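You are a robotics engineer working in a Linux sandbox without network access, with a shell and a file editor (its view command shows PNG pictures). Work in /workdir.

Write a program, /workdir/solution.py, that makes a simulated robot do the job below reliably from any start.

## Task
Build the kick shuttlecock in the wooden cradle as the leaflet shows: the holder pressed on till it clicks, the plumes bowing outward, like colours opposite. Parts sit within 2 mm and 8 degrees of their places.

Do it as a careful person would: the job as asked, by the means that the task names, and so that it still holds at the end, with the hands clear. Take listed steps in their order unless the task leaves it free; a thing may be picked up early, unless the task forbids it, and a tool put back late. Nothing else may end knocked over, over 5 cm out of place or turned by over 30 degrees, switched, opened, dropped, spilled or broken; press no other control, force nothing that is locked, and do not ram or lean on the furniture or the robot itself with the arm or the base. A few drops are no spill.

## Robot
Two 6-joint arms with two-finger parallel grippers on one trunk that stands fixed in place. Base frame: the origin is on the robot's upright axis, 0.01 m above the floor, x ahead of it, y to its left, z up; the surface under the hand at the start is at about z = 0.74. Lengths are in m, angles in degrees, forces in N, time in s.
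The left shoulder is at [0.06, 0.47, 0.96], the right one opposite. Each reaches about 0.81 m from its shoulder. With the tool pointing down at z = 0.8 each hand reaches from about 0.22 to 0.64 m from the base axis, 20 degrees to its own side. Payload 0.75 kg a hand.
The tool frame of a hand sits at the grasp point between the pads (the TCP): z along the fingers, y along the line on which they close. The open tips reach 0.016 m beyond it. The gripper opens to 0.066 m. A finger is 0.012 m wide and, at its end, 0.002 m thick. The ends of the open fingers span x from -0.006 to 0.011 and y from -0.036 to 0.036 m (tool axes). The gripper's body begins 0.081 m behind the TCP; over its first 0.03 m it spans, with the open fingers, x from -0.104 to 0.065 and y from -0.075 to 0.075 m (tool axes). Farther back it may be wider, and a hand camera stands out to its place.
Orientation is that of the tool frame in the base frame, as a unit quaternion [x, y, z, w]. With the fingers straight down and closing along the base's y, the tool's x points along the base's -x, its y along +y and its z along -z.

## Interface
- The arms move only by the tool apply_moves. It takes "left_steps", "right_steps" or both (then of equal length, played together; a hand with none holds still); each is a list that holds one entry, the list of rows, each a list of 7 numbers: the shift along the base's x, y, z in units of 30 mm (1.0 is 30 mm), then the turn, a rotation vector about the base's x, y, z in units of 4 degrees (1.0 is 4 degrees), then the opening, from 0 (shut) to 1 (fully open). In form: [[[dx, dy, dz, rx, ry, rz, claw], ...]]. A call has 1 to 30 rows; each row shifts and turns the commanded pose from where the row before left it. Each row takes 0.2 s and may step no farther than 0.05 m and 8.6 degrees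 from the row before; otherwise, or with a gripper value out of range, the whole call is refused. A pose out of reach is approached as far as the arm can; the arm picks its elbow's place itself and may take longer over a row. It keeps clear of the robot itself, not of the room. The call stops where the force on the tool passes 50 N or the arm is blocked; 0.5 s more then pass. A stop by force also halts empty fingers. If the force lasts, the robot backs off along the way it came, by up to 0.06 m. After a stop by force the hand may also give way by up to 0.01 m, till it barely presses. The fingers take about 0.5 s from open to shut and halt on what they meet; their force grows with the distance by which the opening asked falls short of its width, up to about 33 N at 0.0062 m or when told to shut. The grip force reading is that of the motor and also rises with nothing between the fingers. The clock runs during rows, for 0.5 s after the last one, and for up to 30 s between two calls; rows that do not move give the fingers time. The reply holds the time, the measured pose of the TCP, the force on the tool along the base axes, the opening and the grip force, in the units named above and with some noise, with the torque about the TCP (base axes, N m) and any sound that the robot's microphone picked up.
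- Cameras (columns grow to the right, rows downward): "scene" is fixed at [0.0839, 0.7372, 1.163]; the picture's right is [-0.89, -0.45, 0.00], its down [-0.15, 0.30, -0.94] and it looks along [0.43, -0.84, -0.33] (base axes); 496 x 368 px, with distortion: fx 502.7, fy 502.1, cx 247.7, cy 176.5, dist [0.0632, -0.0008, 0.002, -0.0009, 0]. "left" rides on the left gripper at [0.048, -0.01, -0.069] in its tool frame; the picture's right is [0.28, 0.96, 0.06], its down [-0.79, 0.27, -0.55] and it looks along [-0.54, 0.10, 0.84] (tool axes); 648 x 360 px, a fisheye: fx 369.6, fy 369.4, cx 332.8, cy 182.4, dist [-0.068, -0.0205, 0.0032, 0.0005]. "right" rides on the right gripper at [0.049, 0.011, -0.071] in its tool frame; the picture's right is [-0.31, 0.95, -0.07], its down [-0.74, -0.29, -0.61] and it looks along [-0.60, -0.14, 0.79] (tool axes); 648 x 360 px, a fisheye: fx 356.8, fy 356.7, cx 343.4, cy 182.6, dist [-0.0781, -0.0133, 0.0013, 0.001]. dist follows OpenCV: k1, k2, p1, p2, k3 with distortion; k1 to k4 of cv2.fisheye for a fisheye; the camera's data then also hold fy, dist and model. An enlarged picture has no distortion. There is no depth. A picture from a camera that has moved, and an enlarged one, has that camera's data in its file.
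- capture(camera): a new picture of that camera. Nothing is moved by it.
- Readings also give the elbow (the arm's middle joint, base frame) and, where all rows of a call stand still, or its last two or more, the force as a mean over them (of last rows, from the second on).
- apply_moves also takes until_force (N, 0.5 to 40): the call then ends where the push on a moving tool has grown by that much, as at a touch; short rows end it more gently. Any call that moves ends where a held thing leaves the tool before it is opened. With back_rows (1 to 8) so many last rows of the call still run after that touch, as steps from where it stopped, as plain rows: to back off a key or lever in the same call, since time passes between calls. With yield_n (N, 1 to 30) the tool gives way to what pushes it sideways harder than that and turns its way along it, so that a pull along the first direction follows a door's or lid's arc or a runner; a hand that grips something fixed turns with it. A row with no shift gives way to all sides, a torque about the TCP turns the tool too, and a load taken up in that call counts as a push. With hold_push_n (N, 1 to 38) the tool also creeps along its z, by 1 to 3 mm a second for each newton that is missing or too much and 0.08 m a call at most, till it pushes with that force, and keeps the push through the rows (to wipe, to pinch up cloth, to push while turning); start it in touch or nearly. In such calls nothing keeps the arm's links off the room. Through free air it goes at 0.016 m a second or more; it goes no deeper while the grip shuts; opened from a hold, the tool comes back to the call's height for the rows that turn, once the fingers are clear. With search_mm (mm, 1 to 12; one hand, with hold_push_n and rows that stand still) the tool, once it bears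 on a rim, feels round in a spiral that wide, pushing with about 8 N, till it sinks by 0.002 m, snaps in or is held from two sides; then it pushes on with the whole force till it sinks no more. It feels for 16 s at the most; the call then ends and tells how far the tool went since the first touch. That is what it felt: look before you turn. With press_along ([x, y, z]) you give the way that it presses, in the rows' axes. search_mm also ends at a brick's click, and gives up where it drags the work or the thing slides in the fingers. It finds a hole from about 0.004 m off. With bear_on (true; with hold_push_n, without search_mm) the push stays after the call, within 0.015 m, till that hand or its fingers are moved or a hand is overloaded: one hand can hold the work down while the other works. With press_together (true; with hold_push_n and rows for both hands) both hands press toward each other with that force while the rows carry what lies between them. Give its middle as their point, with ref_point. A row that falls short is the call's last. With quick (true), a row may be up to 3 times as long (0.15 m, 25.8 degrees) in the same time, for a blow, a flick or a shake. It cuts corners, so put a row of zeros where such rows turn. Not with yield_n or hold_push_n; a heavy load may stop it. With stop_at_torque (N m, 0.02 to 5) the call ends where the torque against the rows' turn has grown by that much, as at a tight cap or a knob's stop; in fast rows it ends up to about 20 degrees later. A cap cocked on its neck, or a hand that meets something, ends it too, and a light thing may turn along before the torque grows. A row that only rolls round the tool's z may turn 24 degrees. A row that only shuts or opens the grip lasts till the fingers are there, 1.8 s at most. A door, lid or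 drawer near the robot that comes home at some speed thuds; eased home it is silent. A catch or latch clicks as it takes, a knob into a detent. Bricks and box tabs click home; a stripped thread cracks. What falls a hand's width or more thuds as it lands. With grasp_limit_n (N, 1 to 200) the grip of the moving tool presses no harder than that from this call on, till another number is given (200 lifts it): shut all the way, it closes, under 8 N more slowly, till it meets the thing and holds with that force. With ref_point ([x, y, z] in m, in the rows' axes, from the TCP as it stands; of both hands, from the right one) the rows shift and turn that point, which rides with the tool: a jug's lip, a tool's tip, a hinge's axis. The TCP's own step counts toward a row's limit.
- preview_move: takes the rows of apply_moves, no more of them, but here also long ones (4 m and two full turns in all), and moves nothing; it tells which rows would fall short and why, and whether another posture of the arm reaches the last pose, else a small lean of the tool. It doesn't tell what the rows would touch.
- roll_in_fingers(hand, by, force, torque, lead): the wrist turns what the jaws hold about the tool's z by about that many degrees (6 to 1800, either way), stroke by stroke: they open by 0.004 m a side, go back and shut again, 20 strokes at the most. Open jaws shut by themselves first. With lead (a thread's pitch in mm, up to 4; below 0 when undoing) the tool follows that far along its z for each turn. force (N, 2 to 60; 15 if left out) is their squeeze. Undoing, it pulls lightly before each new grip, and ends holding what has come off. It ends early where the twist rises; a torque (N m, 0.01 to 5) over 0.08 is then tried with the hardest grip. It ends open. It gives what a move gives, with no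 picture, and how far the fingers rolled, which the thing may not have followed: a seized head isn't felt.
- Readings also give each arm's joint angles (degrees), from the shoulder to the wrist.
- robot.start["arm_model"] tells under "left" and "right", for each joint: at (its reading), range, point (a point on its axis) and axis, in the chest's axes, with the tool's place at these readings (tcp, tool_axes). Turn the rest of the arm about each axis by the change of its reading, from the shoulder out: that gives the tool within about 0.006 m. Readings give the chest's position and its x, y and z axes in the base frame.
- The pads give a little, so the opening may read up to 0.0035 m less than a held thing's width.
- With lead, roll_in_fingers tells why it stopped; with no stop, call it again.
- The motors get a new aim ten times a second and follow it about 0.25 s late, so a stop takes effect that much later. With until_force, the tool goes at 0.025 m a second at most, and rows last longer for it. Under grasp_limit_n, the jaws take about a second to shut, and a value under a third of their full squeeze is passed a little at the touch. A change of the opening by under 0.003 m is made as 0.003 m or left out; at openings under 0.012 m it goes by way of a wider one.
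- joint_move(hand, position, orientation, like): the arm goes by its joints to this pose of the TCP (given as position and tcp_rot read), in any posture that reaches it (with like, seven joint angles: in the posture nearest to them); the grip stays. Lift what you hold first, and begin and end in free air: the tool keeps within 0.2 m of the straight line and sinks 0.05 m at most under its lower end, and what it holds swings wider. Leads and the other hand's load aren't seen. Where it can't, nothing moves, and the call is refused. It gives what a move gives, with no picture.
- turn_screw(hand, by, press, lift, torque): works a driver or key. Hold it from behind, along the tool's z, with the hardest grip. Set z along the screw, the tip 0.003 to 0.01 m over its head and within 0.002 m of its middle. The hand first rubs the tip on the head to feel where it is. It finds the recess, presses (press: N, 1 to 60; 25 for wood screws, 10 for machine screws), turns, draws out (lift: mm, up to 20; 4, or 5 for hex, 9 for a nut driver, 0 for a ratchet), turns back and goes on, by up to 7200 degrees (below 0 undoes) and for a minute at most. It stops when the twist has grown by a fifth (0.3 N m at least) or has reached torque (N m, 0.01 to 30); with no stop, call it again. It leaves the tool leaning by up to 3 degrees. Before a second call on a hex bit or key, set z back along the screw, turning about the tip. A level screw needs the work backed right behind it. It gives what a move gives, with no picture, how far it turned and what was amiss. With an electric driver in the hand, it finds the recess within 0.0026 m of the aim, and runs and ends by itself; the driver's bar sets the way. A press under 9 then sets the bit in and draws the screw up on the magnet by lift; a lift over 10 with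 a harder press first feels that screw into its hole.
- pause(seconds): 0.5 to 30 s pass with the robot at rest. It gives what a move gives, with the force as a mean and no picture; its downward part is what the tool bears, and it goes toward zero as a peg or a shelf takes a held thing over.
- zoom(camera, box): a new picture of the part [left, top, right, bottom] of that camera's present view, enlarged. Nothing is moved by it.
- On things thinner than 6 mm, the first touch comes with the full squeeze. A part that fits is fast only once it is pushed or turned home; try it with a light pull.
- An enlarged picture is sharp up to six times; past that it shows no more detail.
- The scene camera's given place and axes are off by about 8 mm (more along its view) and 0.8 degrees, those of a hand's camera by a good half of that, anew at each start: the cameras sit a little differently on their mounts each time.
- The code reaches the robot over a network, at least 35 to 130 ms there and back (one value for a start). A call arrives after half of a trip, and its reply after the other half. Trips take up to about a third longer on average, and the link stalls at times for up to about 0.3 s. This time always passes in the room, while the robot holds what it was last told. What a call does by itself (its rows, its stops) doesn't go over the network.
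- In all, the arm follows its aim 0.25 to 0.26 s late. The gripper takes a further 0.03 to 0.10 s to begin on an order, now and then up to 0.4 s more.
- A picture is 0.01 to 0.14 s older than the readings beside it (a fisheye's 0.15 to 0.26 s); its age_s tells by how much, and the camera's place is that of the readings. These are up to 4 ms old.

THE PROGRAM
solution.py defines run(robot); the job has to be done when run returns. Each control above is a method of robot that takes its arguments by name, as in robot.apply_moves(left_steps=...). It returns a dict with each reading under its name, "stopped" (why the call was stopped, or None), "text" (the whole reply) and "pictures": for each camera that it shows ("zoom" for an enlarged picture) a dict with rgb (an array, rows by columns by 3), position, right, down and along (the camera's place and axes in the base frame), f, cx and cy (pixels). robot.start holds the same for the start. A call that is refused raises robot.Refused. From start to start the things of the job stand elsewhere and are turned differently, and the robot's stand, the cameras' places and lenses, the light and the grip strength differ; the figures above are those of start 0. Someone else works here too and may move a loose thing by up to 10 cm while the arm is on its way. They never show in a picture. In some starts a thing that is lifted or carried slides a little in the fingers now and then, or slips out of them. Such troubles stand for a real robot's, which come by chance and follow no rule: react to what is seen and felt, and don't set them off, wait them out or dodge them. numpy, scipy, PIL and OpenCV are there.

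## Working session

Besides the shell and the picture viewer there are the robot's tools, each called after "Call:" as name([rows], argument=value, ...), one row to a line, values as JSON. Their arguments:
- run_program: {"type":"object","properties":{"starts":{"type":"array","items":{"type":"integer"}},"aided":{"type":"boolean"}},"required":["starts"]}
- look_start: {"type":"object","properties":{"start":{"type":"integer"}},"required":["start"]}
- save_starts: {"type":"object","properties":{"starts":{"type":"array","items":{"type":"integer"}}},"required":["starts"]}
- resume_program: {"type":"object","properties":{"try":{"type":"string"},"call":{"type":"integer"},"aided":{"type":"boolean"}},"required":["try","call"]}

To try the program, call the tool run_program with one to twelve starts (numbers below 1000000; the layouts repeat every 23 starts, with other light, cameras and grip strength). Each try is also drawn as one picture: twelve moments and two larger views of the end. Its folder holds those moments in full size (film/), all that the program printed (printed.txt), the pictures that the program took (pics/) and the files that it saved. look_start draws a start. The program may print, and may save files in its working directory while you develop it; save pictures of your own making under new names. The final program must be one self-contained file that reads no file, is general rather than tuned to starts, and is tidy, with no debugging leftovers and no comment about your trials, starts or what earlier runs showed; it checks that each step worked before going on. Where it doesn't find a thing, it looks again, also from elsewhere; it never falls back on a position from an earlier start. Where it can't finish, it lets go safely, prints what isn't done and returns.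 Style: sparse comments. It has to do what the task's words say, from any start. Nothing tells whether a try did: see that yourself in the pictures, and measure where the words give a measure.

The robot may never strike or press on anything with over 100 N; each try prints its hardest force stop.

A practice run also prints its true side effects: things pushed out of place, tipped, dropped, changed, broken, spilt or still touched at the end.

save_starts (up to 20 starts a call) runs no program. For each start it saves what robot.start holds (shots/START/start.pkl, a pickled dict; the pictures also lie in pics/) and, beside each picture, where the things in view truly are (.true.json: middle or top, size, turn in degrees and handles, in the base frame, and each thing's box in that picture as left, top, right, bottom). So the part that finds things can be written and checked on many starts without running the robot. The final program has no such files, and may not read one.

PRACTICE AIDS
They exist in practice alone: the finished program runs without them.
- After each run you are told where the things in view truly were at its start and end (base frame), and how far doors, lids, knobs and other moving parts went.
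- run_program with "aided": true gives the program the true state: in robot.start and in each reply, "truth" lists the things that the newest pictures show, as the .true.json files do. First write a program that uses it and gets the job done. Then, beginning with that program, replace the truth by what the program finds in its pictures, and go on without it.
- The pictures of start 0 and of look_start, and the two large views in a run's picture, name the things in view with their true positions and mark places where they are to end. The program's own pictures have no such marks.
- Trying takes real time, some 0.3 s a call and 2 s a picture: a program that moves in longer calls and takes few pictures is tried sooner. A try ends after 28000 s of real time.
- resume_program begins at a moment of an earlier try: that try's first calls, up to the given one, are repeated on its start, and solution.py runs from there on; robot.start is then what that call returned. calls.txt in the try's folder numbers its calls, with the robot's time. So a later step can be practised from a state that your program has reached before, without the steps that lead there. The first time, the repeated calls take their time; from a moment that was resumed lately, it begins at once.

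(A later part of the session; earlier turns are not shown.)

```bash
cd /workdir && grep -E "^(ax| t)" runs/004_start0/printed.txt | cut -c1-175 | sed 's/  */ /g'
```

```text
 t 0.8 cmd [0. 0. 0.] got [ 0.7 -0.4 -0.2] rot [ 0. -0.2 0. ] F [3.3, 0.5, 2.3] [34.2, 9.0, 0.0, 83.4, -0.2, 88.8, 33.9] None [] 0.35
 t 2.0 cmd [0. 0. 0.] got [ 0.7 -0.4 -0.2] rot [ 0. -0.2 0. ] F [2.2, 2.2, 1.3] [34.2, 9.0, 0.0, 83.4, -0.2, 88.8, 33.9] None [] 0.48
 t 3.8 cmd [ 0. 0. -150.] got [ -0.9 -1.5 -145.6] rot [ 0.5 -0.9 0. ] F [0.4, 1.1, 2.0] [34.2, 15.5, 0.0, 103.2, -0.2, 61.7, 33.9] None [] 0.75
 t 4.6 cmd [ 0. 0. -150.] got [ -1. -1.4 -146.2] rot [ 0.6 -1. 0. ] F [1.1, 1.7, 2.6] [34.2, 15.5, 0.0, 103.3, -0.2, 61.5, 33.9] None [] 0.36
 t 6.2 cmd [ 0. 0. -150.] got [ -1. -1.4 -146.2] rot [ 0.6 -1. 0. ] F [0.9, 0.8, 3.0] [34.2, 15.5, 0.0, 103.3, -0.2, 61.5, 33.9] None [] 0.61
ax0 t 7.0 cmd [ 1. 0. -150.] got [ -1.4 -1.7 -147.9] rot [ 0.3 -0.8 0. ] F [-2.4, -0.9, 1.0] [34.2, 15.8, 0.0, 103.3, -0.2, 61.6, 33.9] None [] 0.53
ax0 t 7.8 cmd [ 2. 0. -150.] got [ -1.7 -1.9 -148.1] rot [ 0.2 -0.7 0. ] F [-2.4, -2.3, 0.3] [34.2, 15.8, 0.0, 103.3, -0.2, 61.7, 33.9] None [] 0.35
ax0 t 8.7 cmd [ 3. 0. -150.] got [ -2. -2.3 -148.9] rot [ 0.1 -0.5 0. ] F [-5.0, -1.9, -0.1] [34.2, 16.0, 0.0, 103.3, -0.2, 61.7, 33.9] None [] 0.35
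ax0 t 9.5 cmd [ 4. 0. -150.] got [ -2. -2.3 -149.2] rot [ 0. -0.3 0. ] F [-4.8, -2.2, -0.7] [34.2, 16.1, 0.0, 103.2, -0.2, 61.9, 33.9] None [] 0.34
ax0 t 10.3 cmd [ 5. 0. -150.] got [ -1.2 -1.7 -149.5] rot [ 0. -0.3 0. ] F [-4.9, -3.1, -0.1] [34.2, 16.3, 0.0, 102.9, -0.2, 62.0, 33.9] None [] 0.36
ax0 t 11.1 cmd [ 6. 0. -150.] got [ 1.000e-01 -1.800e+00 -1.498e+02] rot [-0. -0.3 -0.1] F [-5.7, -3.5, -0.2] [34.0, 16.5, 0.0, 102.7, -0.2, 62.0, 33.8] None [] 0.33
ax0 t 11.9 cmd [ 7. 0. -150.] got [ 1.2 -1.2 -150. ] rot [-0. -0.3 -0.1] F [-5.7, -3.2, -0.4] [34.0, 16.7, 0.0, 102.4, -0.2, 62.1, 33.8] None [] 0.33
ax0 t 12.7 cmd [ 8. 0. -150.] got [ 2.6 -1.3 -150.1] rot [-0. -0.3 -0.1] F [-4.7, -2.6, 0.1] [33.9, 16.9, 0.0, 102.2, -0.2, 62.1, 33.7] None [] 0.48
ax0 t 13.5 cmd [ 7. 0. -150.] got [ 2.4 -1.4 -150.1] rot [-0. -0.2 -0.1] F [-3.9, -2.1, 0.4] [33.9, 16.9, 0.0, 102.2, -0.2, 62.2, 33.7] None [] 0.34
ax0 t 14.3 cmd [ 6. 0. -150.] got [ 2.4 -1.4 -150.1] rot [-0. -0.2 -0.1] F [-0.7, -1.1, 0.0] [33.9, 16.9, 0.0, 102.2, -0.2, 62.2, 33.7] None [] 0.35
ax0 t 15.2 cmd [ 5. 0. -150.] got [ 2.4 -1.4 -150.1] rot [-0. -0.2 -0.1] F [0.6, 0.4, 0.0] [33.9, 16.9, 0.0, 102.2, -0.2, 62.2, 33.7] None [] 0.35
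ax0 t 16.0 cmd [ 4. 0. -150.] got [ 2.6 -1.3 -150.2] rot [-0. -0.3 -0.1] F [2.9, 2.6, 0.3] [33.9, 16.9, 0.0, 102.2, -0.2, 62.1, 33.7] None [] 0.33
ax0 t 16.8 cmd [ 3. 0. -150.] got [ 2.6 -1.3 -150.2] rot [-0. -0.3 -0.1] F [1.9, 0.2, 0.3] [33.9, 16.9, 0.0, 102.2, -0.2, 62.1, 33.7] None [] 0.32
ax0 t 17.6 cmd [ 2. 0. -150.] got [ 2.6 -1.3 -150.3] rot [-0. -0.3 -0.1] F [3.5, 2.5, 0.1] [33.9, 16.9, 0.0, 102.2, -0.2, 62.1, 33.7] None [] 0.33
ax0 t 18.4 cmd [ 1. 0. -150.] got [ 1.7 -1.9 -151.7] rot [-0. -0.2 -0.1] F [4.4, 2.3, -0.9] [33.9, 16.9, 0.0, 102.5, -0.2, 62.0, 33.7] None [] 0.52
ax0 t 19.2 cmd [ 0. 0. -150.] got [-1.000e-01 -2.200e+00 -1.529e+02] rot [-0.1 -0.1 0. ] F [5.8, 3.4, -0.3] [34.0, 16.9, 0.0, 102.8, -0.2, 61.8, 33.8] None [] 0.37
ax1 t 20.0 cmd [ 0. 1. -150.] got [ -0.5 -1.5 -152.9] rot [-0.1 -0.1 0. ] F [4.2, 1.4, -0.7] [34.1, 16.9, 0.0, 102.8, -0.2, 61.8, 33.9] None [] 0.38
ax1 t 20.9 cmd [ 0. 2. -150.] got [ -1. -1.1 -152.9] rot [-0.2 -0.1 0. ] F [1.3, 0.9, -1.1] [34.2, 16.9, 0.0, 102.8, -0.2, 61.9, 34.0] None [] 0.37
ax1 t 21.7 cmd [ 0. 3. -150.] got [ -1. -1.1 -152.9] rot [-0.2 -0.1 0. ] F [1.6, 1.0, -1.4] [34.2, 16.9, 0.0, 102.8, -0.2, 61.9, 34.0] None [] 0.37
ax1 t 22.5 cmd [ 0. 4. -150.] got [ -2.1 -0.7 -152.9] rot [-0.2 0.2 -0.1] F [0.1, -1.1, -1.8] [34.3, 16.9, 0.0, 102.8, 0.0, 62.1, 34.1] None [] 0.38
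ax1 t 23.3 cmd [ 0. 5. -150.] got [ -2.8 0.4 -153. ] rot [-0.1 0.2 -0. ] F [1.0, -0.3, -1.5] [34.4, 16.9, 0.0, 102.8, 0.0, 62.1, 34.1] None [] 0.36
ax1 t 24.1 cmd [ 0. 6. -150.] got [ -2.9 0.3 -153. ] rot [-0.2 0.2 0. ] F [-1.3, -1.3, -1.7] [34.5, 16.9, 0.0, 102.8, 0.0, 62.1, 34.1] None [] 0.52
ax1 t 24.9 cmd [ 0. 7. -150.] got [ -3.5 2. -152.5] rot [-0.2 0.2 0.1] F [-2.8, -3.5, -1.7] [34.7, 16.9, 0.0, 102.7, 0.0, 62.2, 34.3] None [] 0.38
ax1 t 25.7 cmd [ 0. 8. -150.] got [ -4.4 2.7 -152.5] rot [-0.2 0.2 0.1] F [-3.3, -2.0, -1.6] [34.8, 16.9, 0.0, 102.7, 0.0, 62.2, 34.4] None [] 0.36
ax1 t 26.6 cmd [ 0. 7. -150.] got [ -4.5 2.7 -152.4] rot [-0.2 0.3 0.1] F [-3.7, -3.0, -1.2] [34.8, 16.9, 0.0, 102.6, 0.0, 62.3, 34.4] None [] 0.35
ax1 t 27.4 cmd [ 0. 6. -150.] got [ -4.5 2.7 -152.4] rot [-0.2 0.3 0.1] F [-1.7, -1.8, -0.5] [34.8, 16.9, 0.0, 102.6, 0.0, 62.3, 34.4] None [] 0.37
ax1 t 28.2 cmd [ 0. 5. -150.] got [ -4.3 2.9 -152.4] rot [-0.1 0.2 0.1] F [-0.4, 0.4, -1.0] [34.8, 16.9, 0.0, 102.7, 0.0, 62.2, 34.4] None [] 0.38
ax1 t 29.0 cmd [ 0. 4. -150.] got [ -4.1 3. -152.4] rot [-0.1 0.1 0.1] F [1.7, 1.5, -1.4] [34.8, 16.9, 0.0, 102.7, 0.0, 62.1, 34.4] None [] 0.36
ax1 t 29.8 cmd [ 0. 3. -150.] got [ -3.1 1.8 -152.4] rot [-0.1 0.1 0. ] F [0.7, 1.9, -0.2] [34.7, 16.9, 0.0, 102.7, 0.0, 62.1, 34.3] None [] 0.52
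ax1 t 30.6 cmd [ 0. 2. -150.] got [ -3. 1.9 -152.4] rot [-0.1 0.1 0. ] F [3.4, 3.2, -1.1] [34.7, 16.9, 0.0, 102.7, 0.0, 62.1, 34.3] None [] 0.37
ax1 t 31.4 cmd [ 0. 1. -150.] got [ -2.4 1.1 -152.7] rot [-0. 0.1 -0. ] F [4.3, 3.7, -0.1] [34.5, 16.9, 0.0, 102.7, 0.0, 62.0, 34.1] None [] 0.37
ax1 t 32.3 cmd [ 0. 0. -150.] got [ -2.1 0.5 -152.8] rot [-0. 0.1 -0. ] F [4.0, 4.0, -0.7] [34.4, 16.9, 0.0, 102.7, 0.0, 62.0, 34.0] None [] 0.35
ax2 t 33.1 cmd [ 0. 0. -149.] got [ -2.6 0. -152.8] rot [-0.1 0.1 0. ] F [4.0, 3.2, -2.4] [34.4, 16.8, 0.0, 102.9, 0.0, 62.0, 34.0] None [] 0.36
ax2 t 33.9 cmd [ 0. 0. -148.] got [-2.700e+00 -1.000e-01 -1.528e+02] rot [-0.1 0.1 0. ] F [3.9, 4.0, -2.3] [34.4, 16.8, 0.0, 102.9, 0.0, 62.0, 34.0] None [] 0.37
ax2 t 34.7 cmd [ 0. 0. -147.] got [ -3.3 -0.9 -153. ] rot [-0.2 0.3 -0. ] F [2.7, 2.0, -2.7] [34.4, 16.8, 0.0, 102.9, 0.0, 62.3, 34.0] None [] 0.34
ax2 t 35.5 cmd [ 0. 0. -146.] got [ -3.8 -1.1 -151.2] rot [-0.2 0.5 -0. ] F [3.0, 1.8, -2.7] [34.4, 16.6, 0.0, 102.9, 0.0, 62.5, 34.0] None [] 0.51
ax2 t 36.3 cmd [ 0. 0. -145.] got [ -4.3 -1.3 -150.7] rot [-0.2 0.5 -0. ] F [2.2, 1.1, -2.8] [34.4, 16.5, 0.0, 102.9, 0.0, 62.6, 34.0] None [] 0.32
ax2 t 37.1 cmd [ 0. 0. -144.] got [ -4.8 -2. -150.3] rot [-0.5 0.7 -0. ] F [0.4, 0.9, -2.5] [34.4, 16.4, 0.0, 102.9, 0.0, 63.0, 34.0] None [] 0.36
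ax2 t 38.0 cmd [ 0. 0. -143.] got [ -5. -2.2 -149.9] rot [-0.5 0.8 -0. ] F [0.5, 1.7, -2.7] [34.4, 16.4, 0.0, 102.9, 0.0, 63.1, 34.0] None [] 0.32
ax2 t 38.8 cmd [ 0. 0. -142.] got [ -5.7 -2.6 -148.6] rot [-0.5 0.8 -0. ] F [0.4, 1.2, -3.4] [34.4, 16.2, 0.0, 102.9, 0.0, 63.3, 34.0] None [] 0.35
ax2 t 39.6 cmd [ 0. 0. -143.] got [ -5.5 -2.4 -148.6] rot [-0.5 0.7 -0. ] F [0.5, 0.1, -2.5] [34.4, 16.2, 0.0, 102.9, 0.0, 63.2, 34.0] None [] 0.36
ax2 t 40.4 cmd [ 0. 0. -144.] got [ -5.4 -2.4 -148.6] rot [-0.5 0.6 0. ] F [-0.3, 0.8, -2.3] [34.4, 16.2, 0.0, 102.9, 0.0, 63.2, 34.0] None [] 0.35
ax2 t 41.2 cmd [ 0. 0. -145.] got [ -4.3 -1.9 -148.4] rot [-0.2 0.3 -0. ] F [0.6, 0.5, -1.1] [34.3, 16.2, 0.0, 102.9, 0.0, 62.8, 33.9] None [] 0.51
ax2 t 42.0 cmd [ 0. 0. -146.] got [ -3.6 -1.5 -148.7] rot [-0.1 0.2 -0. ] F [0.7, 0.8, -1.6] [34.3, 16.2, 0.0, 102.9, 0.0, 62.6, 33.9] None [] 0.36
ax2 t 42.8 cmd [ 0. 0. -147.] got [ -2.9 -1. -148.5] rot [0. 0. 0.] F [1.5, 1.7, -0.6] [34.3, 16.2, 0.0, 102.9, 0.0, 62.5, 33.9] None [] 0.36
ax2 t 43.6 cmd [ 0. 0. -148.] got [ -2.6 -0.8 -148.5] rot [ 0.1 0. -0. ] F [-0.3, -0.1, 0.5] [34.3, 16.2, 0.0, 102.9, 0.0, 62.3, 33.9] None [] 0.36
ax2 t 44.5 cmd [ 0. 0. -149.] got [ -2.1 -0.4 -148.5] rot [ 0.2 -0.2 -0. ] F [0.3, 1.5, -0.1] [34.3, 16.2, 0.0, 102.9, 0.0, 62.1, 33.9] None [] 0.36
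ax2 t 45.3 cmd [ 0. 0. -150.] got [-1.600e+00 -1.000e-01 -1.485e+02] rot [ 0.3 -0.3 -0. ] F [2.3, 2.6, 0.3] [34.3, 16.2, 0.0, 102.9, 0.0, 62.0, 33.9] None [] 0.36
```

```bash
cd /workdir && mkdir -p src && cat > src/kin0.py <<'EOF'
import numpy as np, pickle, time
from scipy.spatial.transform import Rotation as Rot
JOINTS=[0,1,3,4,5,6]
def rot(v):
    return Rot.from_rotvec(v).as_matrix()
def rotvec(R):
    return Rot.from_matrix(R).as_rotvec()
def unit(v):
    v=np.asarray(v,float); return v/np.linalg.norm(v)
class Chain:
    def __init__(s,start,side):
        m=start['arm_model'][side]
        C=np.array(start['chest axes']).T; c=np.array(start['chest position'])
        s.q0=np.radians(m['at'])[JOINTS]
        s.lim=np.radians(m['range'])[JOINTS]
        s.pt=np.array(m['point'])[JOINTS]@C.T+c
        ax=np.array(m['axis'])[JOINTS]@C.T
        s.ax=ax/np.linalg.norm(ax,axis=1)[:,None]
        s.p0=C@np.array(m['tcp'])+c
        s.R0=Rot.from_matrix(C@np.array(m['tool_axes']).T).as_matrix()
    def fk(s,q,jac=False):
        R=np.eye(3);t=np.zeros(3);A=[];P=[]
        for i in range(6):
            A.append(R@s.ax[i]);P.append(R@s.pt[i]+t)
            Ri=rot(s.ax[i]*(q[i]-s.q0[i]))
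            t=t+R@(s.pt[i]-Ri@s.pt[i]);R=R@Ri
        p=R@s.p0+t;R=R@s.R0
        if jac:
            A=np.array(A);P=np.array(P)
            return p,R,np.vstack([np.cross(A,p-P).T,A.T]),P
        return p,R
    def ik(s,p,R,q):
        q=np.array(q,float)
        for i in range(60):
            p1,R1,J,_=s.fk(q,True)
            e=np.r_[p-p1,rotvec(R@R1.T)]
            if np.abs(e).max()<1e-6: return q if np.all((q>s.lim[:,0])&(q<s.lim[:,1])) else None
            d=np.linalg.solve(J.T@J+1e-6*np.eye(6),J.T@e)
            q=q+d*min(1,0.4/np.abs(d).max())
        return None
DOWN=np.diag([-1.,1,-1])
EOF
cat src/kin0.py > solution.py; cat >> solution.py <<'EOF'
def run(robot):
    log=[('start',robot.start)]
    st=robot.start
    ch={s:Chain(st,s) for s in ('left','right')}
    qc={s:ch[s].q0.copy() for s in ch}
    def go(side,q,extra=[]):
        c=ch[side]; n=int(np.abs(q-qc[side]).sum()/np.radians(7))+1
        path=[qc[side]+(q-qc[side])*k/n for k in range(n+1)]+extra+[q,q]
        P=[c.fk(x) for x in path]
        rows=[list(map(float,np.r_[(b[0]-a[0])/0.03,np.degrees(rotvec(b[1]@a[1].T))/4,1])) for a,b in zip(P,P[1:])]
        for i in range(0,len(rows),30):
            r=robot.apply_moves(**{side+'_steps':[rows[i:i+30]]})
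            if r['stopped']: print(r['stopped'])
        qc[side]=q
        log.append(('move',side,q,r))
        print(side,np.degrees(q).round(1),(np.array(r[side+'_joint angles'])[JOINTS]-np.degrees(q)).round(2),((r[side+'_position']-P[-1][0])*1000).round(1))
        return r
    rng=np.random.default_rng(0)
    for side,other in (('right','left'),('left','right')):
        q=ch[other].q0.copy();q[0]=np.radians(-10)
        go(other,ch[other].q0);go(other,q)
        n=0
        while n<22:
            tgt=np.array([0.56,0.03,0.74])+rng.normal(size=3)*[0.03,0.03,0]
            yaw=rng.uniform(-100,100)
            R=rot(np.radians([rng.uniform(-25,25),rng.uniform(-25,25),0]))@rot([0,0,np.radians(yaw)])@DOWN
            d=R@unit([-0.35,0,0.9])
            cam=tgt-d*rng.uniform(0.27,0.4)
            p=cam-R@np.array([0.048,0,-0.07])
            if p[2]<0.9 or p[0]>0.56 or p[0]<0.25: continue
            q=ch[side].ik(p,R,ch[side].q0)
            if q is None or abs(q[3])>1.2: continue
            n+=1
            go(side,q)
            if n%2==0:
                A=np.radians([1,1,1,.7,.7,.7])
                go(side,q,[q+A*(-1)**k*(1.2-k/26) for k in range(26)])
            r=robot.capture(camera=side);log.append(('pic',side,r))
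            r=robot.zoom(camera=side,box=[90,0,580,360]);log.append(('zoom',side,r))
    r=robot.zoom(camera=side,box=[0,0,648,360]);log.append(('zoom2',side,r))
    try:
        r=robot.zoom(camera=side,box=[200,-100,400,100]);log.append(('zoom2',side,r));print(r['text'])
    except robot.Refused as e: print(e)
    pickle.dump(log,open('log.pkl','wb'))
EOF
```

```text
(no output)
```

Call:
run_program(starts=[0,2], aided=true)

```text
start 0: the program crashed; ended at 1 s after 2 calls; force stops 0; side effects: none; picture: runs/005_start0/film.png
truly, at the start (base frame, m): rubber foot middle [0.358, -0.084, 0.753], turned -109.0 degrees; steel washer middle [0.487, 0.064, 0.758], turned -73.0 degrees; red disc middle [0.418, 0.065, 0.759], turned 81.0 degrees; yellow disc middle [0.556, 0.064, 0.759], turned -72.0 degrees; pink plume middle [0.586, -0.059, 0.743], turned 7.0 degrees; green plume middle [0.415, 0.192, 0.743], turned 28.0 degrees; pink plume middle [0.646, -0.075, 0.743], turned -14.0 degrees; green plume middle [0.669, -0.19, 0.743], turned 123.0 degrees; feather holder middle [0.274, -0.198, 0.753], turned 111.0 degrees; peg board middle [0.493, 0.065, 0.752], turned -90.0 degrees; feather block middle [0.504, -0.173, 0.751], turned -110.0 degrees; tension disc middle [0.533, 0.152, 0.76], turned 95.0 degrees; tension disc middle [0.527, 0.215, 0.76], turned 95.0 degrees; tension buffer middle [0.602, 0.159, 0.754], turned 95.0 degrees; brass pillar middle [0.596, 0.222, 0.762], turned 95.0 degrees; parts board middle [0.604, 0.191, 0.753], turned -85.0 degrees
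truly, at the end (base frame, m): rubber foot middle [0.358, -0.084, 0.753], turned -109.0 degrees; steel washer middle [0.487, 0.064, 0.758], turned -73.0 degrees; red disc middle [0.418, 0.065, 0.759], turned 81.0 degrees; yellow disc middle [0.556, 0.064, 0.759], turned -72.0 degrees; pink plume middle [0.586, -0.059, 0.743], turned 7.0 degrees; green plume middle [0.415, 0.192, 0.743], turned 28.0 degrees; pink plume middle [0.646, -0.075, 0.743], turned -14.0 degrees; green plume middle [0.669, -0.19, 0.743], turned 123.0 degrees; feather holder middle [0.274, -0.198, 0.753], turned 111.0 degrees; peg board middle [0.493, 0.065, 0.752], turned -90.0 degrees; feather block middle [0.504, -0.173, 0.751], turned -110.0 degrees; tension disc middle [0.533, 0.152, 0.76], turned 95.0 degrees; tension disc middle [0.527, 0.215, 0.76], turned 95.0 degrees; tension buffer middle [0.602, 0.159, 0.754], turned 95.0 degrees; brass pillar middle [0.596, 0.222, 0.762], turned 95.0 degrees; parts board middle [0.604, 0.191, 0.753], turned -85.0 degrees
left [52.7 20.6 71.9  0.  88.8 52.5] [ 0.   -0.03  0.03 -0.12 -0.14  0.01] [0.5 0.1 0. ]
Traceback (most recent call last):
  File "solution.py", line 62, in run
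    go(other,ch[other].q0);go(other,q)
                           ~~^^^^^^^^^
  File "solution.py", line 53, in go
    r=robot.apply_moves(**{side+'_steps':[rows[i:i+30]]})
Refused: row 1 steps farther than a row can; nothing moved

start 2: the program crashed; ended at 1 s after 2 calls; force stops 0; side effects: none; picture: runs/005_start2/film.png
truly, at the start (base frame, m): rubber foot middle [0.503, 0.018, 0.762], turned -94.0 degrees; steel washer middle [0.465, 0.093, 0.768], turned 125.0 degrees; red disc middle [0.398, 0.092, 0.768], turned 106.0 degrees; yellow disc middle [0.533, 0.095, 0.768], turned 99.0 degrees; pink plume middle [0.586, -0.189, 0.755], turned 61.0 degrees; green plume middle [0.265, -0.129, 0.755], turned 133.0 degrees; pink plume middle [0.34, 0.03, 0.755], turned -150.0 degrees; green plume middle [0.49, -0.072, 0.755], turned 81.0 degrees; feather holder middle [0.3, 0.106, 0.762], turned 52.0 degrees; feather block middle [0.398, -0.156, 0.76], turned -98.0 degrees; peg board middle [0.471, 0.093, 0.761], turned -89.0 degrees; tension disc middle [0.567, 0.215, 0.769], turned 95.0 degrees; tension disc middle [0.562, 0.276, 0.769], turned 95.0 degrees; tension buffer middle [0.634, 0.221, 0.764], turned 95.0 degrees; brass pillar middle [0.629, 0.282, 0.773], turned 95.0 degrees; parts board middle [0.636, 0.252, 0.762], turned -85.0 degrees
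truly, at the end (base frame, m): rubber foot middle [0.503, 0.018, 0.762], turned -94.0 degrees; steel washer middle [0.465, 0.093, 0.768], turned 125.0 degrees; red disc middle [0.398, 0.092, 0.768], turned 106.0 degrees; yellow disc middle [0.533, 0.095, 0.768], turned 99.0 degrees; pink plume middle [0.586, -0.189, 0.755], turned 61.0 degrees; green plume middle [0.265, -0.129, 0.755], turned 133.0 degrees; pink plume middle [0.34, 0.03, 0.755], turned -150.0 degrees; green plume middle [0.49, -0.072, 0.755], turned 81.0 degrees; feather holder middle [0.3, 0.106, 0.762], turned 52.0 degrees; feather block middle [0.398, -0.156, 0.76], turned -98.0 degrees; peg board middle [0.471, 0.093, 0.761], turned -89.0 degrees; tension disc middle [0.567, 0.215, 0.769], turned 95.0 degrees; tension disc middle [0.562, 0.276, 0.769], turned 95.0 degrees; tension buffer middle [0.634, 0.221, 0.764], turned 95.0 degrees; brass pillar middle [0.629, 0.282, 0.773], turned 95.0 degrees; parts board middle [0.636, 0.252, 0.762], turned -85.0 degrees
left [51.7 16.3 80.3  0.1 84.7 51.4] [-0.03  0.01 -0.01  0.06 -0.02 -0.05] [ 0.  -0.2 -0.1]
Traceback (most recent call last):
  File "solution.py", line 62, in run
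    go(other,ch[other].q0);go(other,q)
                           ~~^^^^^^^^^
  File "solution.py", line 53, in go
    r=robot.apply_moves(**{side+'_steps':[rows[i:i+30]]})
Refused: row 1 steps farther than a row can; nothing moved
```

```bash
cd /workdir; ls runs runs/*start2; head -40 runs/005*/printed.txt
```

```text
runs:
002_start1
003_start0
004_start0
005_start0
005_start2

runs/005_start2:
calls.txt
film
film.png
pics
printed.txt
solution.py
==> runs/005_start0/printed.txt <==
left [52.7 20.6 71.9  0.  88.8 52.5] [ 0.   -0.03  0.03 -0.12 -0.14  0.01] [0.5 0.1 0. ]
Traceback (most recent call last):
  File "solution.py", line 62, in run
    go(other,ch[other].q0);go(other,q)
                           ~~^^^^^^^^^
  File "solution.py", line 53, in go
    r=robot.apply_moves(**{side+'_steps':[rows[i:i+30]]})
Refused: row 1 steps farther than a row can; nothing moved

==> runs/005_start2/printed.txt <==
left [51.7 16.3 80.3  0.1 84.7 51.4] [-0.03  0.01 -0.01  0.06 -0.02 -0.05] [ 0.  -0.2 -0.1]
Traceback (most recent call last):
  File "solution.py", line 62, in run
    go(other,ch[other].q0);go(other,q)
                           ~~^^^^^^^^^
  File "solution.py", line 53, in go
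    r=robot.apply_moves(**{side+'_steps':[rows[i:i+30]]})
Refused: row 1 steps farther than a row can; nothing moved
```

```bash
cd /workdir && sed -i 's|n=int(np.abs(q-qc\[side\]).sum()/np.radians(7))+1|n=int((np.abs(q-qc[side])*[1.8,1.8,1.5,1,1,1]).sum()/np.radians(7))+1|; s|A=np.radians(\[1,1,1,.7,.7,.7\])|A=np.radians([.8,.8,.8,.5,.5,.5])|' solution.py
```

```text
(no output)
```

Call:
run_program(starts=[0,2], aided=true)

```text
start 0: the program ran to its end; ended at 496 s after 184 calls; force stops 0; side effects: none; picture: runs/006_start0/film.png
truly, at the start (base frame, m): rubber foot middle [0.358, -0.084, 0.753], turned -109.0 degrees; steel washer middle [0.487, 0.064, 0.758], turned -73.0 degrees; red disc middle [0.418, 0.065, 0.759], turned 81.0 degrees; yellow disc middle [0.556, 0.064, 0.759], turned -72.0 degrees; pink plume middle [0.586, -0.059, 0.743], turned 7.0 degrees; green plume middle [0.415, 0.192, 0.743], turned 28.0 degrees; pink plume middle [0.646, -0.075, 0.743], turned -14.0 degrees; green plume middle [0.669, -0.19, 0.743], turned 123.0 degrees; feather holder middle [0.274, -0.198, 0.753], turned 111.0 degrees; peg board middle [0.493, 0.065, 0.752], turned -90.0 degrees; feather block middle [0.504, -0.173, 0.751], turned -110.0 degrees; tension disc middle [0.533, 0.152, 0.76], turned 95.0 degrees; tension disc middle [0.527, 0.215, 0.76], turned 95.0 degrees; tension buffer middle [0.602, 0.159, 0.754], turned 95.0 degrees; brass pillar middle [0.596, 0.222, 0.762], turned 95.0 degrees; parts board middle [0.604, 0.191, 0.753], turned -85.0 degrees
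truly, at the end (base frame, m): rubber foot middle [0.358, -0.084, 0.753], turned -109.0 degrees; steel washer middle [0.487, 0.064, 0.758], turned -73.0 degrees; red disc middle [0.418, 0.065, 0.759], turned 81.0 degrees; yellow disc middle [0.556, 0.064, 0.759], turned -72.0 degrees; pink plume middle [0.586, -0.059, 0.743], turned 7.0 degrees; green plume middle [0.415, 0.192, 0.743], turned 28.0 degrees; pink plume middle [0.646, -0.075, 0.743], turned -14.0 degrees; green plume middle [0.669, -0.19, 0.743], turned 123.0 degrees; feather holder middle [0.274, -0.198, 0.753], turned 111.0 degrees; peg board middle [0.493, 0.065, 0.752], turned -90.0 degrees; tension disc middle [0.533, 0.152, 0.76], turned 95.0 degrees; tension buffer middle [0.602, 0.159, 0.754], turned 95.0 degrees; tension disc middle [0.527, 0.215, 0.76], turned 95.0 degrees; parts board middle [0.604, 0.191, 0.753], turned -85.0 degrees; brass pillar middle [0.596, 0.222, 0.762], turned 95.0 degrees; thread guide middle [0.677, 0.166, 0.778], turned 95.0 degrees
] [-0.55  1.06 -0.25  1.3   0.24 -1.16] [ 0.8  1.5 -9.5]
left [ 53.4  26.6  74.7 -16.5  66.9  22.8] [-0.35  0.46  0.45  1.1  -0.06 -1.16] [-1.8  1.6 -8.2]
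left [ 27.9  37.1  66.   22.9  72.3 -29.5] [-0.25 -0.12  0.11  0.85  0.94  0.08] [-2.8  1.   0.6]
left [ 56.8  42.9  39.  -13.1  83.4 110.9] [ 0.2   1.02 -1.38 -0.84  1.33 -0.39] [ 1.1  1.  -2.4]
left [ 56.8  42.9  39.  -13.1  83.4 110.9] [ 0.4   1.32 -1.58 -1.14  0.93  0.11] [ 0.8 -1.5 -4.4]
left [39.  17.3 93.9 12.2 41.1 52.9] [ 0.43  0.81 -0.16 -0.66  0.09  0.92] [-1.7 -1.9 -7.1]
left [ 63.9  43.   51.6 -23.6  80.5  98.3] [-0.07 -0.05  0.2  -0.46  0.32 -0.36] [ 0.7  2.5 -0.3]
left [ 63.9  43.   51.6 -23.6  80.5  98.3] [ 0.23  0.25  0.4  -0.76  0.12 -0.16] [-1.   1.3 -4. ]
left [ 33.7  16.4  92.8  14.6  52.  -40.8] [-0.21  1.55 -1.53  1.19  2.33 -0.74] [-1.7 -2.2 -5.4]
left [ 42.7  30.7  74.3  -0.6  43.1 139.6] [ 0.3   0.29 -0.61 -2.28  1.89  1.63] [-0.9  3.9 -2.1]
left [ 42.7  30.7  74.3  -0.6  43.1 139.6] [ 0.5   0.69 -0.81 -2.18  2.09  2.03] [-1.7  2.  -4.9]
left [34.7 43.3 34.8 18.9 94.  56.2] [ 0.43  0.14 -0.22 -0.58 -0.12  1.02] [-0.8 -2.2 -1.2]
left [ 63.7  45.6  51.2 -23.2  76.4  60.2] [-0.14 -0.71  0.87  0.04 -0.62 -0.33] [0.6 0.9 2.6]
left [ 63.7  45.6  51.2 -23.2  76.4  60.2] [ 0.06  0.19  1.07  0.14 -0.42 -0.33] [-2.1  2.2 -7.8]
left [ 44.7  19.2  88.   -2.5  45.2 108.5] [ 0.84  1.06 -0.5  -2.13  0.81  1.76] [-2.  -1.6 -8. ]
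left [45.8 25.8 80.1 -2.9 53.2 49.9] [-0.33 -0.42  0.69  0.24 -0.05  0.05] [-0.1  3.8  0.3]
left [45.8 25.8 80.1 -2.9 53.2 49.9] [-0.03  0.08  0.89  0.24 -0.45 -0.25] [-2.5  1.7 -5.9]
left [ 51.4  42.3  49.7 -15.6  77.5  42.9] [-0.46 -0.49  0.91  0.63 -0.29 -0.39] [-0.   3.2 -1.1]
left [28.9 50.6 42.1 25.5 85.1 -8.8] [-0.05  0.14  0.27  0.78  0.39  0.43] [-2.6 -0.3 -1.5]
left [28.9 50.6 42.1 25.5 85.1 -8.8] [-0.25  0.64  0.47  0.98 -0.01  0.03] [-1.7  0.6 -7.4]
left [ 49.1  14.5 104.9 -12.4  30.9  73.1] [-0.09  0.58 -0.04 -0.84  0.21  0.35] [ 1.2  2.5 -5.4]
left [ 41.5   9.4  95.1  -9.8  53.1 -23.5] [-0.36  1.42 -0.78  1.98  1.63 -1.94] [-2.4 -0.8 -9. ]
left [ 41.5   9.4  95.1  -9.8  53.1 -23.5] [-0.56  1.02 -1.18  2.08  1.93 -1.94] [-1.  -0.2 -3.9]
left [ 43.   11.3 103.3  -8.5  37.4 -23.1] [-0.92 -0.53 -0.85  2.78  1.79 -2.79] [0.4 2.8 6.4]
left [ 51.3  46.7  48.3 -24.6  76.6 -35.2] [-0.59  1.02 -2.27  2.06  2.57 -1.63] [-0.8  2.5 -1.2]
left [ 51.3  46.7  48.3 -24.6  76.6 -35.2] [-0.39  1.22 -2.37  1.66  2.37 -2.03] [-0.9  1.1 -2.7]
-100 is not a number from 0 to 360

start 2: the program ran to its end; ended at 491 s after 184 calls; force stops 0; side effects: none; picture: runs/006_start2/film.png
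truly, at the start (base frame, m): rubber foot middle [0.503, 0.018, 0.762], turned -94.0 degrees; steel washer middle [0.465, 0.093, 0.768], turned 125.0 degrees; red disc middle [0.398, 0.092, 0.768], turned 106.0 degrees; yellow disc middle [0.533, 0.095, 0.768], turned 99.0 degrees; pink plume middle [0.586, -0.189, 0.755], turned 61.0 degrees; green plume middle [0.265, -0.129, 0.755], turned 133.0 degrees; pink plume middle [0.34, 0.03, 0.755], turned -150.0 degrees; green plume middle [0.49, -0.072, 0.755], turned 81.0 degrees; feather holder middle [0.3, 0.106, 0.762], turned 52.0 degrees; feather block middle [0.398, -0.156, 0.76], turned -98.0 degrees; peg board middle [0.471, 0.093, 0.761], turned -89.0 degrees; tension disc middle [0.567, 0.215, 0.769], turned 95.0 degrees; tension disc middle [0.562, 0.276, 0.769], turned 95.0 degrees; tension buffer middle [0.634, 0.221, 0.764], turned 95.0 degrees; brass pillar middle [0.629, 0.282, 0.773], turned 95.0 degrees; parts board middle [0.636, 0.252, 0.762], turned -85.0 degrees
truly, at the end (base frame, m): rubber foot middle [0.503, 0.018, 0.762], turned -94.0 degrees; steel washer middle [0.465, 0.093, 0.768], turned 125.0 degrees; red disc middle [0.398, 0.092, 0.768], turned 106.0 degrees; yellow disc middle [0.533, 0.095, 0.768], turned 99.0 degrees; pink plume middle [0.586, -0.189, 0.755], turned 61.0 degrees; green plume middle [0.265, -0.129, 0.755], turned 133.0 degrees; pink plume middle [0.34, 0.03, 0.755], turned -150.0 degrees; green plume middle [0.49, -0.072, 0.755], turned 81.0 degrees; feather holder middle [0.3, 0.106, 0.762], turned 52.0 degrees; peg board middle [0.471, 0.093, 0.761], turned -89.0 degrees; tension disc middle [0.567, 0.215, 0.769], turned 95.0 degrees; tension buffer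 middle [0.634, 0.221, 0.764], turned 95.0 degrees; tension disc middle [0.562, 0.276, 0.769], turned 95.0 degrees; folded red t-shirt middle [0.489, -0.424, 0.781], turned -96.0 degrees; parts board middle [0.636, 0.252, 0.762], turned -85.0 degrees; feather block middle [0.398, -0.156, 0.76], turned -98.0 degrees
56  1.27 -0.49  1.2   0.37 -1.18] [  1.3   1.2 -10.1]
left [ 53.4  26.6  74.8 -16.5  66.8  22.8] [-0.36  0.67  0.31  0.8  -0.13 -0.88] [-0.4  1.7 -8.3]
left [ 28.   37.1  66.1  22.9  72.2 -29.5] [-0.16  0.3  -0.05  0.74  1.18  0.49] [-3.4  1.2 -1.9]
left [ 56.8  42.9  38.9 -13.1  83.4 110.9] [ 0.19  0.48 -0.24 -0.94  0.53 -0.2 ] [ 1.1  1.6 -3.9]
left [ 56.8  42.9  38.9 -13.1  83.4 110.9] [ 0.29  1.28 -1.54 -1.04  1.33  0.  ] [ 0.9  0.1 -4.2]
left [39.  17.3 93.9 12.2 41.1 52.9] [ 0.22  0.82  0.02 -0.27 -0.09  0.42] [-1.2 -0.7 -8.1]
left [ 63.9  43.   51.6 -23.6  80.5  98.3] [ 0.03 -0.07  0.62 -0.66  0.12 -0.27] [ 0.7  3.2 -2. ]
left [ 63.9  43.   51.6 -23.6  80.5  98.3] [ 0.13  0.33  0.52 -0.66  0.12 -0.07] [-0.2  1.8 -5.5]
left [ 33.7  16.3  92.9  14.6  51.9 -40.8] [-0.31  1.46 -1.09  1.38  1.77 -0.73] [-1.  -1.5 -6.3]
left [ 42.7  30.7  74.3  -0.6  43.1 139.6] [ 0.3   0.28 -0.3  -2.29  1.7   1.83] [-1.3  4.  -3.5]
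left [ 42.7  30.7  74.3  -0.6  43.1 139.6] [ 0.5   0.68 -0.9  -2.19  1.9   2.03] [-1.2  1.1 -3.4]
left [34.7 43.3 34.8 18.9 94.  56.2] [ 0.22 -0.06  0.56 -0.18 -0.39  0.71] [-1.3 -1.6 -3. ]
left [ 63.7  45.6  51.2 -23.2  76.4  60.3] [-0.15 -0.62  1.06  0.24 -0.91 -0.35] [0.2 0.4 0.3]
left [ 63.7  45.6  51.2 -23.2  76.4  60.3] [-0.05 -0.12  0.86  0.14 -0.51 -0.25] [-1.1  1.3 -3.5]
left [ 44.7  19.2  88.   -2.5  45.2 108.5] [ 0.73  1.15 -0.4  -1.73  0.52  1.26] [-1.2 -1.6 -8.4]
left [45.8 25.8 80.1 -2.9 53.2 50. ] [-0.35 -0.32  0.87  0.04 -0.13  0.24] [-0.2  4.3 -2.1]
left [45.8 25.8 80.1 -2.9 53.2 50. ] [-0.05 -0.02  0.47 -0.06 -0.33  0.04] [-0.6  1.4 -2.3]
left [ 51.4  42.3  49.7 -15.6  77.5  42.9] [-0.37 -0.2   0.78  0.64 -0.16 -0.4 ] [-0.3  3.  -3.6]
left [29.  50.5 42.2 25.5 85.1 -8.8] [-0.06  0.56 -0.4   0.67  1.03  0.74] [-3.3 -0.2 -2.9]
left [29.  50.5 42.2 25.5 85.1 -8.8] [-0.26  0.76 -0.3   0.77  0.53  0.14] [-1.2  0.9 -5. ]
left [ 49.1  14.5 105.  -12.4  30.9  73.1] [-0.2   0.68  0.04 -0.33  0.02  0.02] [ 1.1  2.4 -6.6]
left [ 41.5   9.4  95.1  -9.8  53.  -23.4] [-0.36  1.14 -0.33  2.08  1.36 -1.85] [ -3.4   0.5 -10. ]
left [ 41.5   9.4  95.1  -9.8  53.  -23.4] [-0.56  0.94 -0.83  1.98  1.66 -1.85] [-1.3  1.1 -5.3]
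left [ 43.   11.3 103.4  -8.5  37.4 -23.1] [-0.82 -0.31 -0.89  2.49  1.62 -2.5 ] [0.9 2.2 4.7]
left [ 51.3  46.7  48.3 -24.6  76.6 -35.1] [-0.59  0.65 -1.14  1.76  1.81 -1.26] [-1.4  3.7 -3.7]
left [ 51.3  46.7  48.3 -24.6  76.6 -35.1] [-0.39  1.45 -1.84  1.66  1.61 -1.46] [-0.9  0.7 -7.1]
-100 is not a number from 0 to 360
```

```bash
cd /workdir; ls runs/006*start2; head -24 runs/006*start0/printed.txt
```

```text
calls.txt
film
film.png
log.pkl
pics
printed.txt
solution.py
left [52.7 20.6 71.9  0.  88.8 52.5] [ 0.   -0.03  0.03 -0.12 -0.14  0.01] [0.5 0.1 0. ]
left [-10.   20.6  71.9   0.   88.8  52.5] [ 0.2   0.67 -0.17 -0.12 -0.04  0.21] [ 1.1 -0.8 -4.5]
right [ 44.6  55.4  27.8  11.1  76.5 104. ] [ 0.38  1.13 -1.69 -1.72  1.4   0.79] [ 0.6 -1.5 -4.8]
right [ 26.8  24.2  78.3  15.3  52.1 -76.1] [-0.33  1.88 -1.31  1.62  2.1  -0.95] [ -1.6   1.4 -12.1]
right [ 26.8  24.2  78.3  15.3  52.1 -76.1] [-0.53  1.58 -0.91  1.22  2.2  -1.05] [ -1.8  -2.  -11.6]
right [55.9 13.  99.8 -9.3 37.6 59.2] [-0.04  0.68  0.15 -1.1   0.01  0.6 ] [ 1.4 -1.9 -6.5]
right [38.2 30.5 70.7 15.9 60.1  7.2] [-0.03 -0.49  1.55  0.4  -0.47 -0.17] [-4.1 -2.3 -4.3]
right [38.2 30.5 70.7 15.9 60.1  7.2] [-0.23  0.21  0.65  0.3  -0.27 -0.27] [-0.5 -1.9 -5.5]
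right [ 67.6  18.8  89.3 -18.1  45.2  96. ] [ 0.09  1.17 -0.28 -1.18  0.48  0.67] [ 2.4 -1.2 -8.9]
right [42.3 39.4 63.2  5.7 56.  -9.6] [-0.14 -0.2   1.25  0.83 -0.39 -0.75] [-3.8 -2.2 -5.2]
right [42.3 39.4 63.2  5.7 56.  -9.6] [-0.34  0.3   0.55  1.03 -0.19 -1.05] [-1.4 -1.7 -6. ]
right [37.  48.7 29.4 18.2 91.7 60. ] [ 0.43 -0.17  0.84 -0.79 -0.28  0.21] [-1.8 -0.  -3.7]
right [46.7 13.  98.9 -1.5 43.  -1.3] [-0.62  0.72 -0.03  1.44  0.24 -1.09] [ 1.3 -2.  -5.7]
right [46.7 13.  98.9 -1.5 43.  -1.3] [-0.52  0.22  0.67  1.54  0.34 -1.59] [-2.6 -3.9 -6.7]
right [ 38.7  30.5  61.    1.4  74.2 -34.3] [-0.3   0.54 -0.32  1.36  1.08 -0.38] [-3.  -0.1 -3.6]
right [48.2 31.9 76.  -0.  50.9 47. ] [-0.25 -0.29  0.26 -0.08 -0.12 -0.31] [ 1.9 -2.1  1.8]
right [48.2 31.9 76.  -0.  50.9 47. ] [ 0.05  0.11  0.96 -0.58 -0.22  0.49] [-1.7 -4.  -6.4]
right [ 43.   41.3  53.4   8.7  70.8 -13.5] [-0.04 -0.02  0.74  0.74  0.2  -0.13] [-3.8 -0.7 -4.2]
right [55.8 18.3 86.5 -9.7 49.5 74.8] [-0.01  1.2  -0.18 -0.98  0.15  0.32] [ 2.5 -0.7 -9.2]
right [55.8 18.3 86.5 -9.7 49.5 74.8] [ 0.39  0.5   0.32 -1.18 -0.15  1.12] [-0.5 -0.3 -6.5]
right [ 39.4  26.8  63.6  -2.2  75.1 -26.9] [-0.31  0.39 -0.46  1.56  1.17 -0.61] [-2.7  0.2 -1.7]
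right [36.4 39.7 44.3 14.7 82.7 41.7] [ 0.37 -0.26  1.   -0.63 -0.36 -0.09] [-2.8  0.5 -3.6]
right [36.4 39.7 44.3 14.7 82.7 41.7] [ 0.07  0.14  0.9  -0.33 -0.86  0.41] [ 0.5  0.1 -6.8]
right [41.5 40.9 53.5  4.1 77.4 -8.9] [-0.52 -0.34  0.21  1.15  0.01 -0.29] [ 0.9 -1.7  2.7]
```

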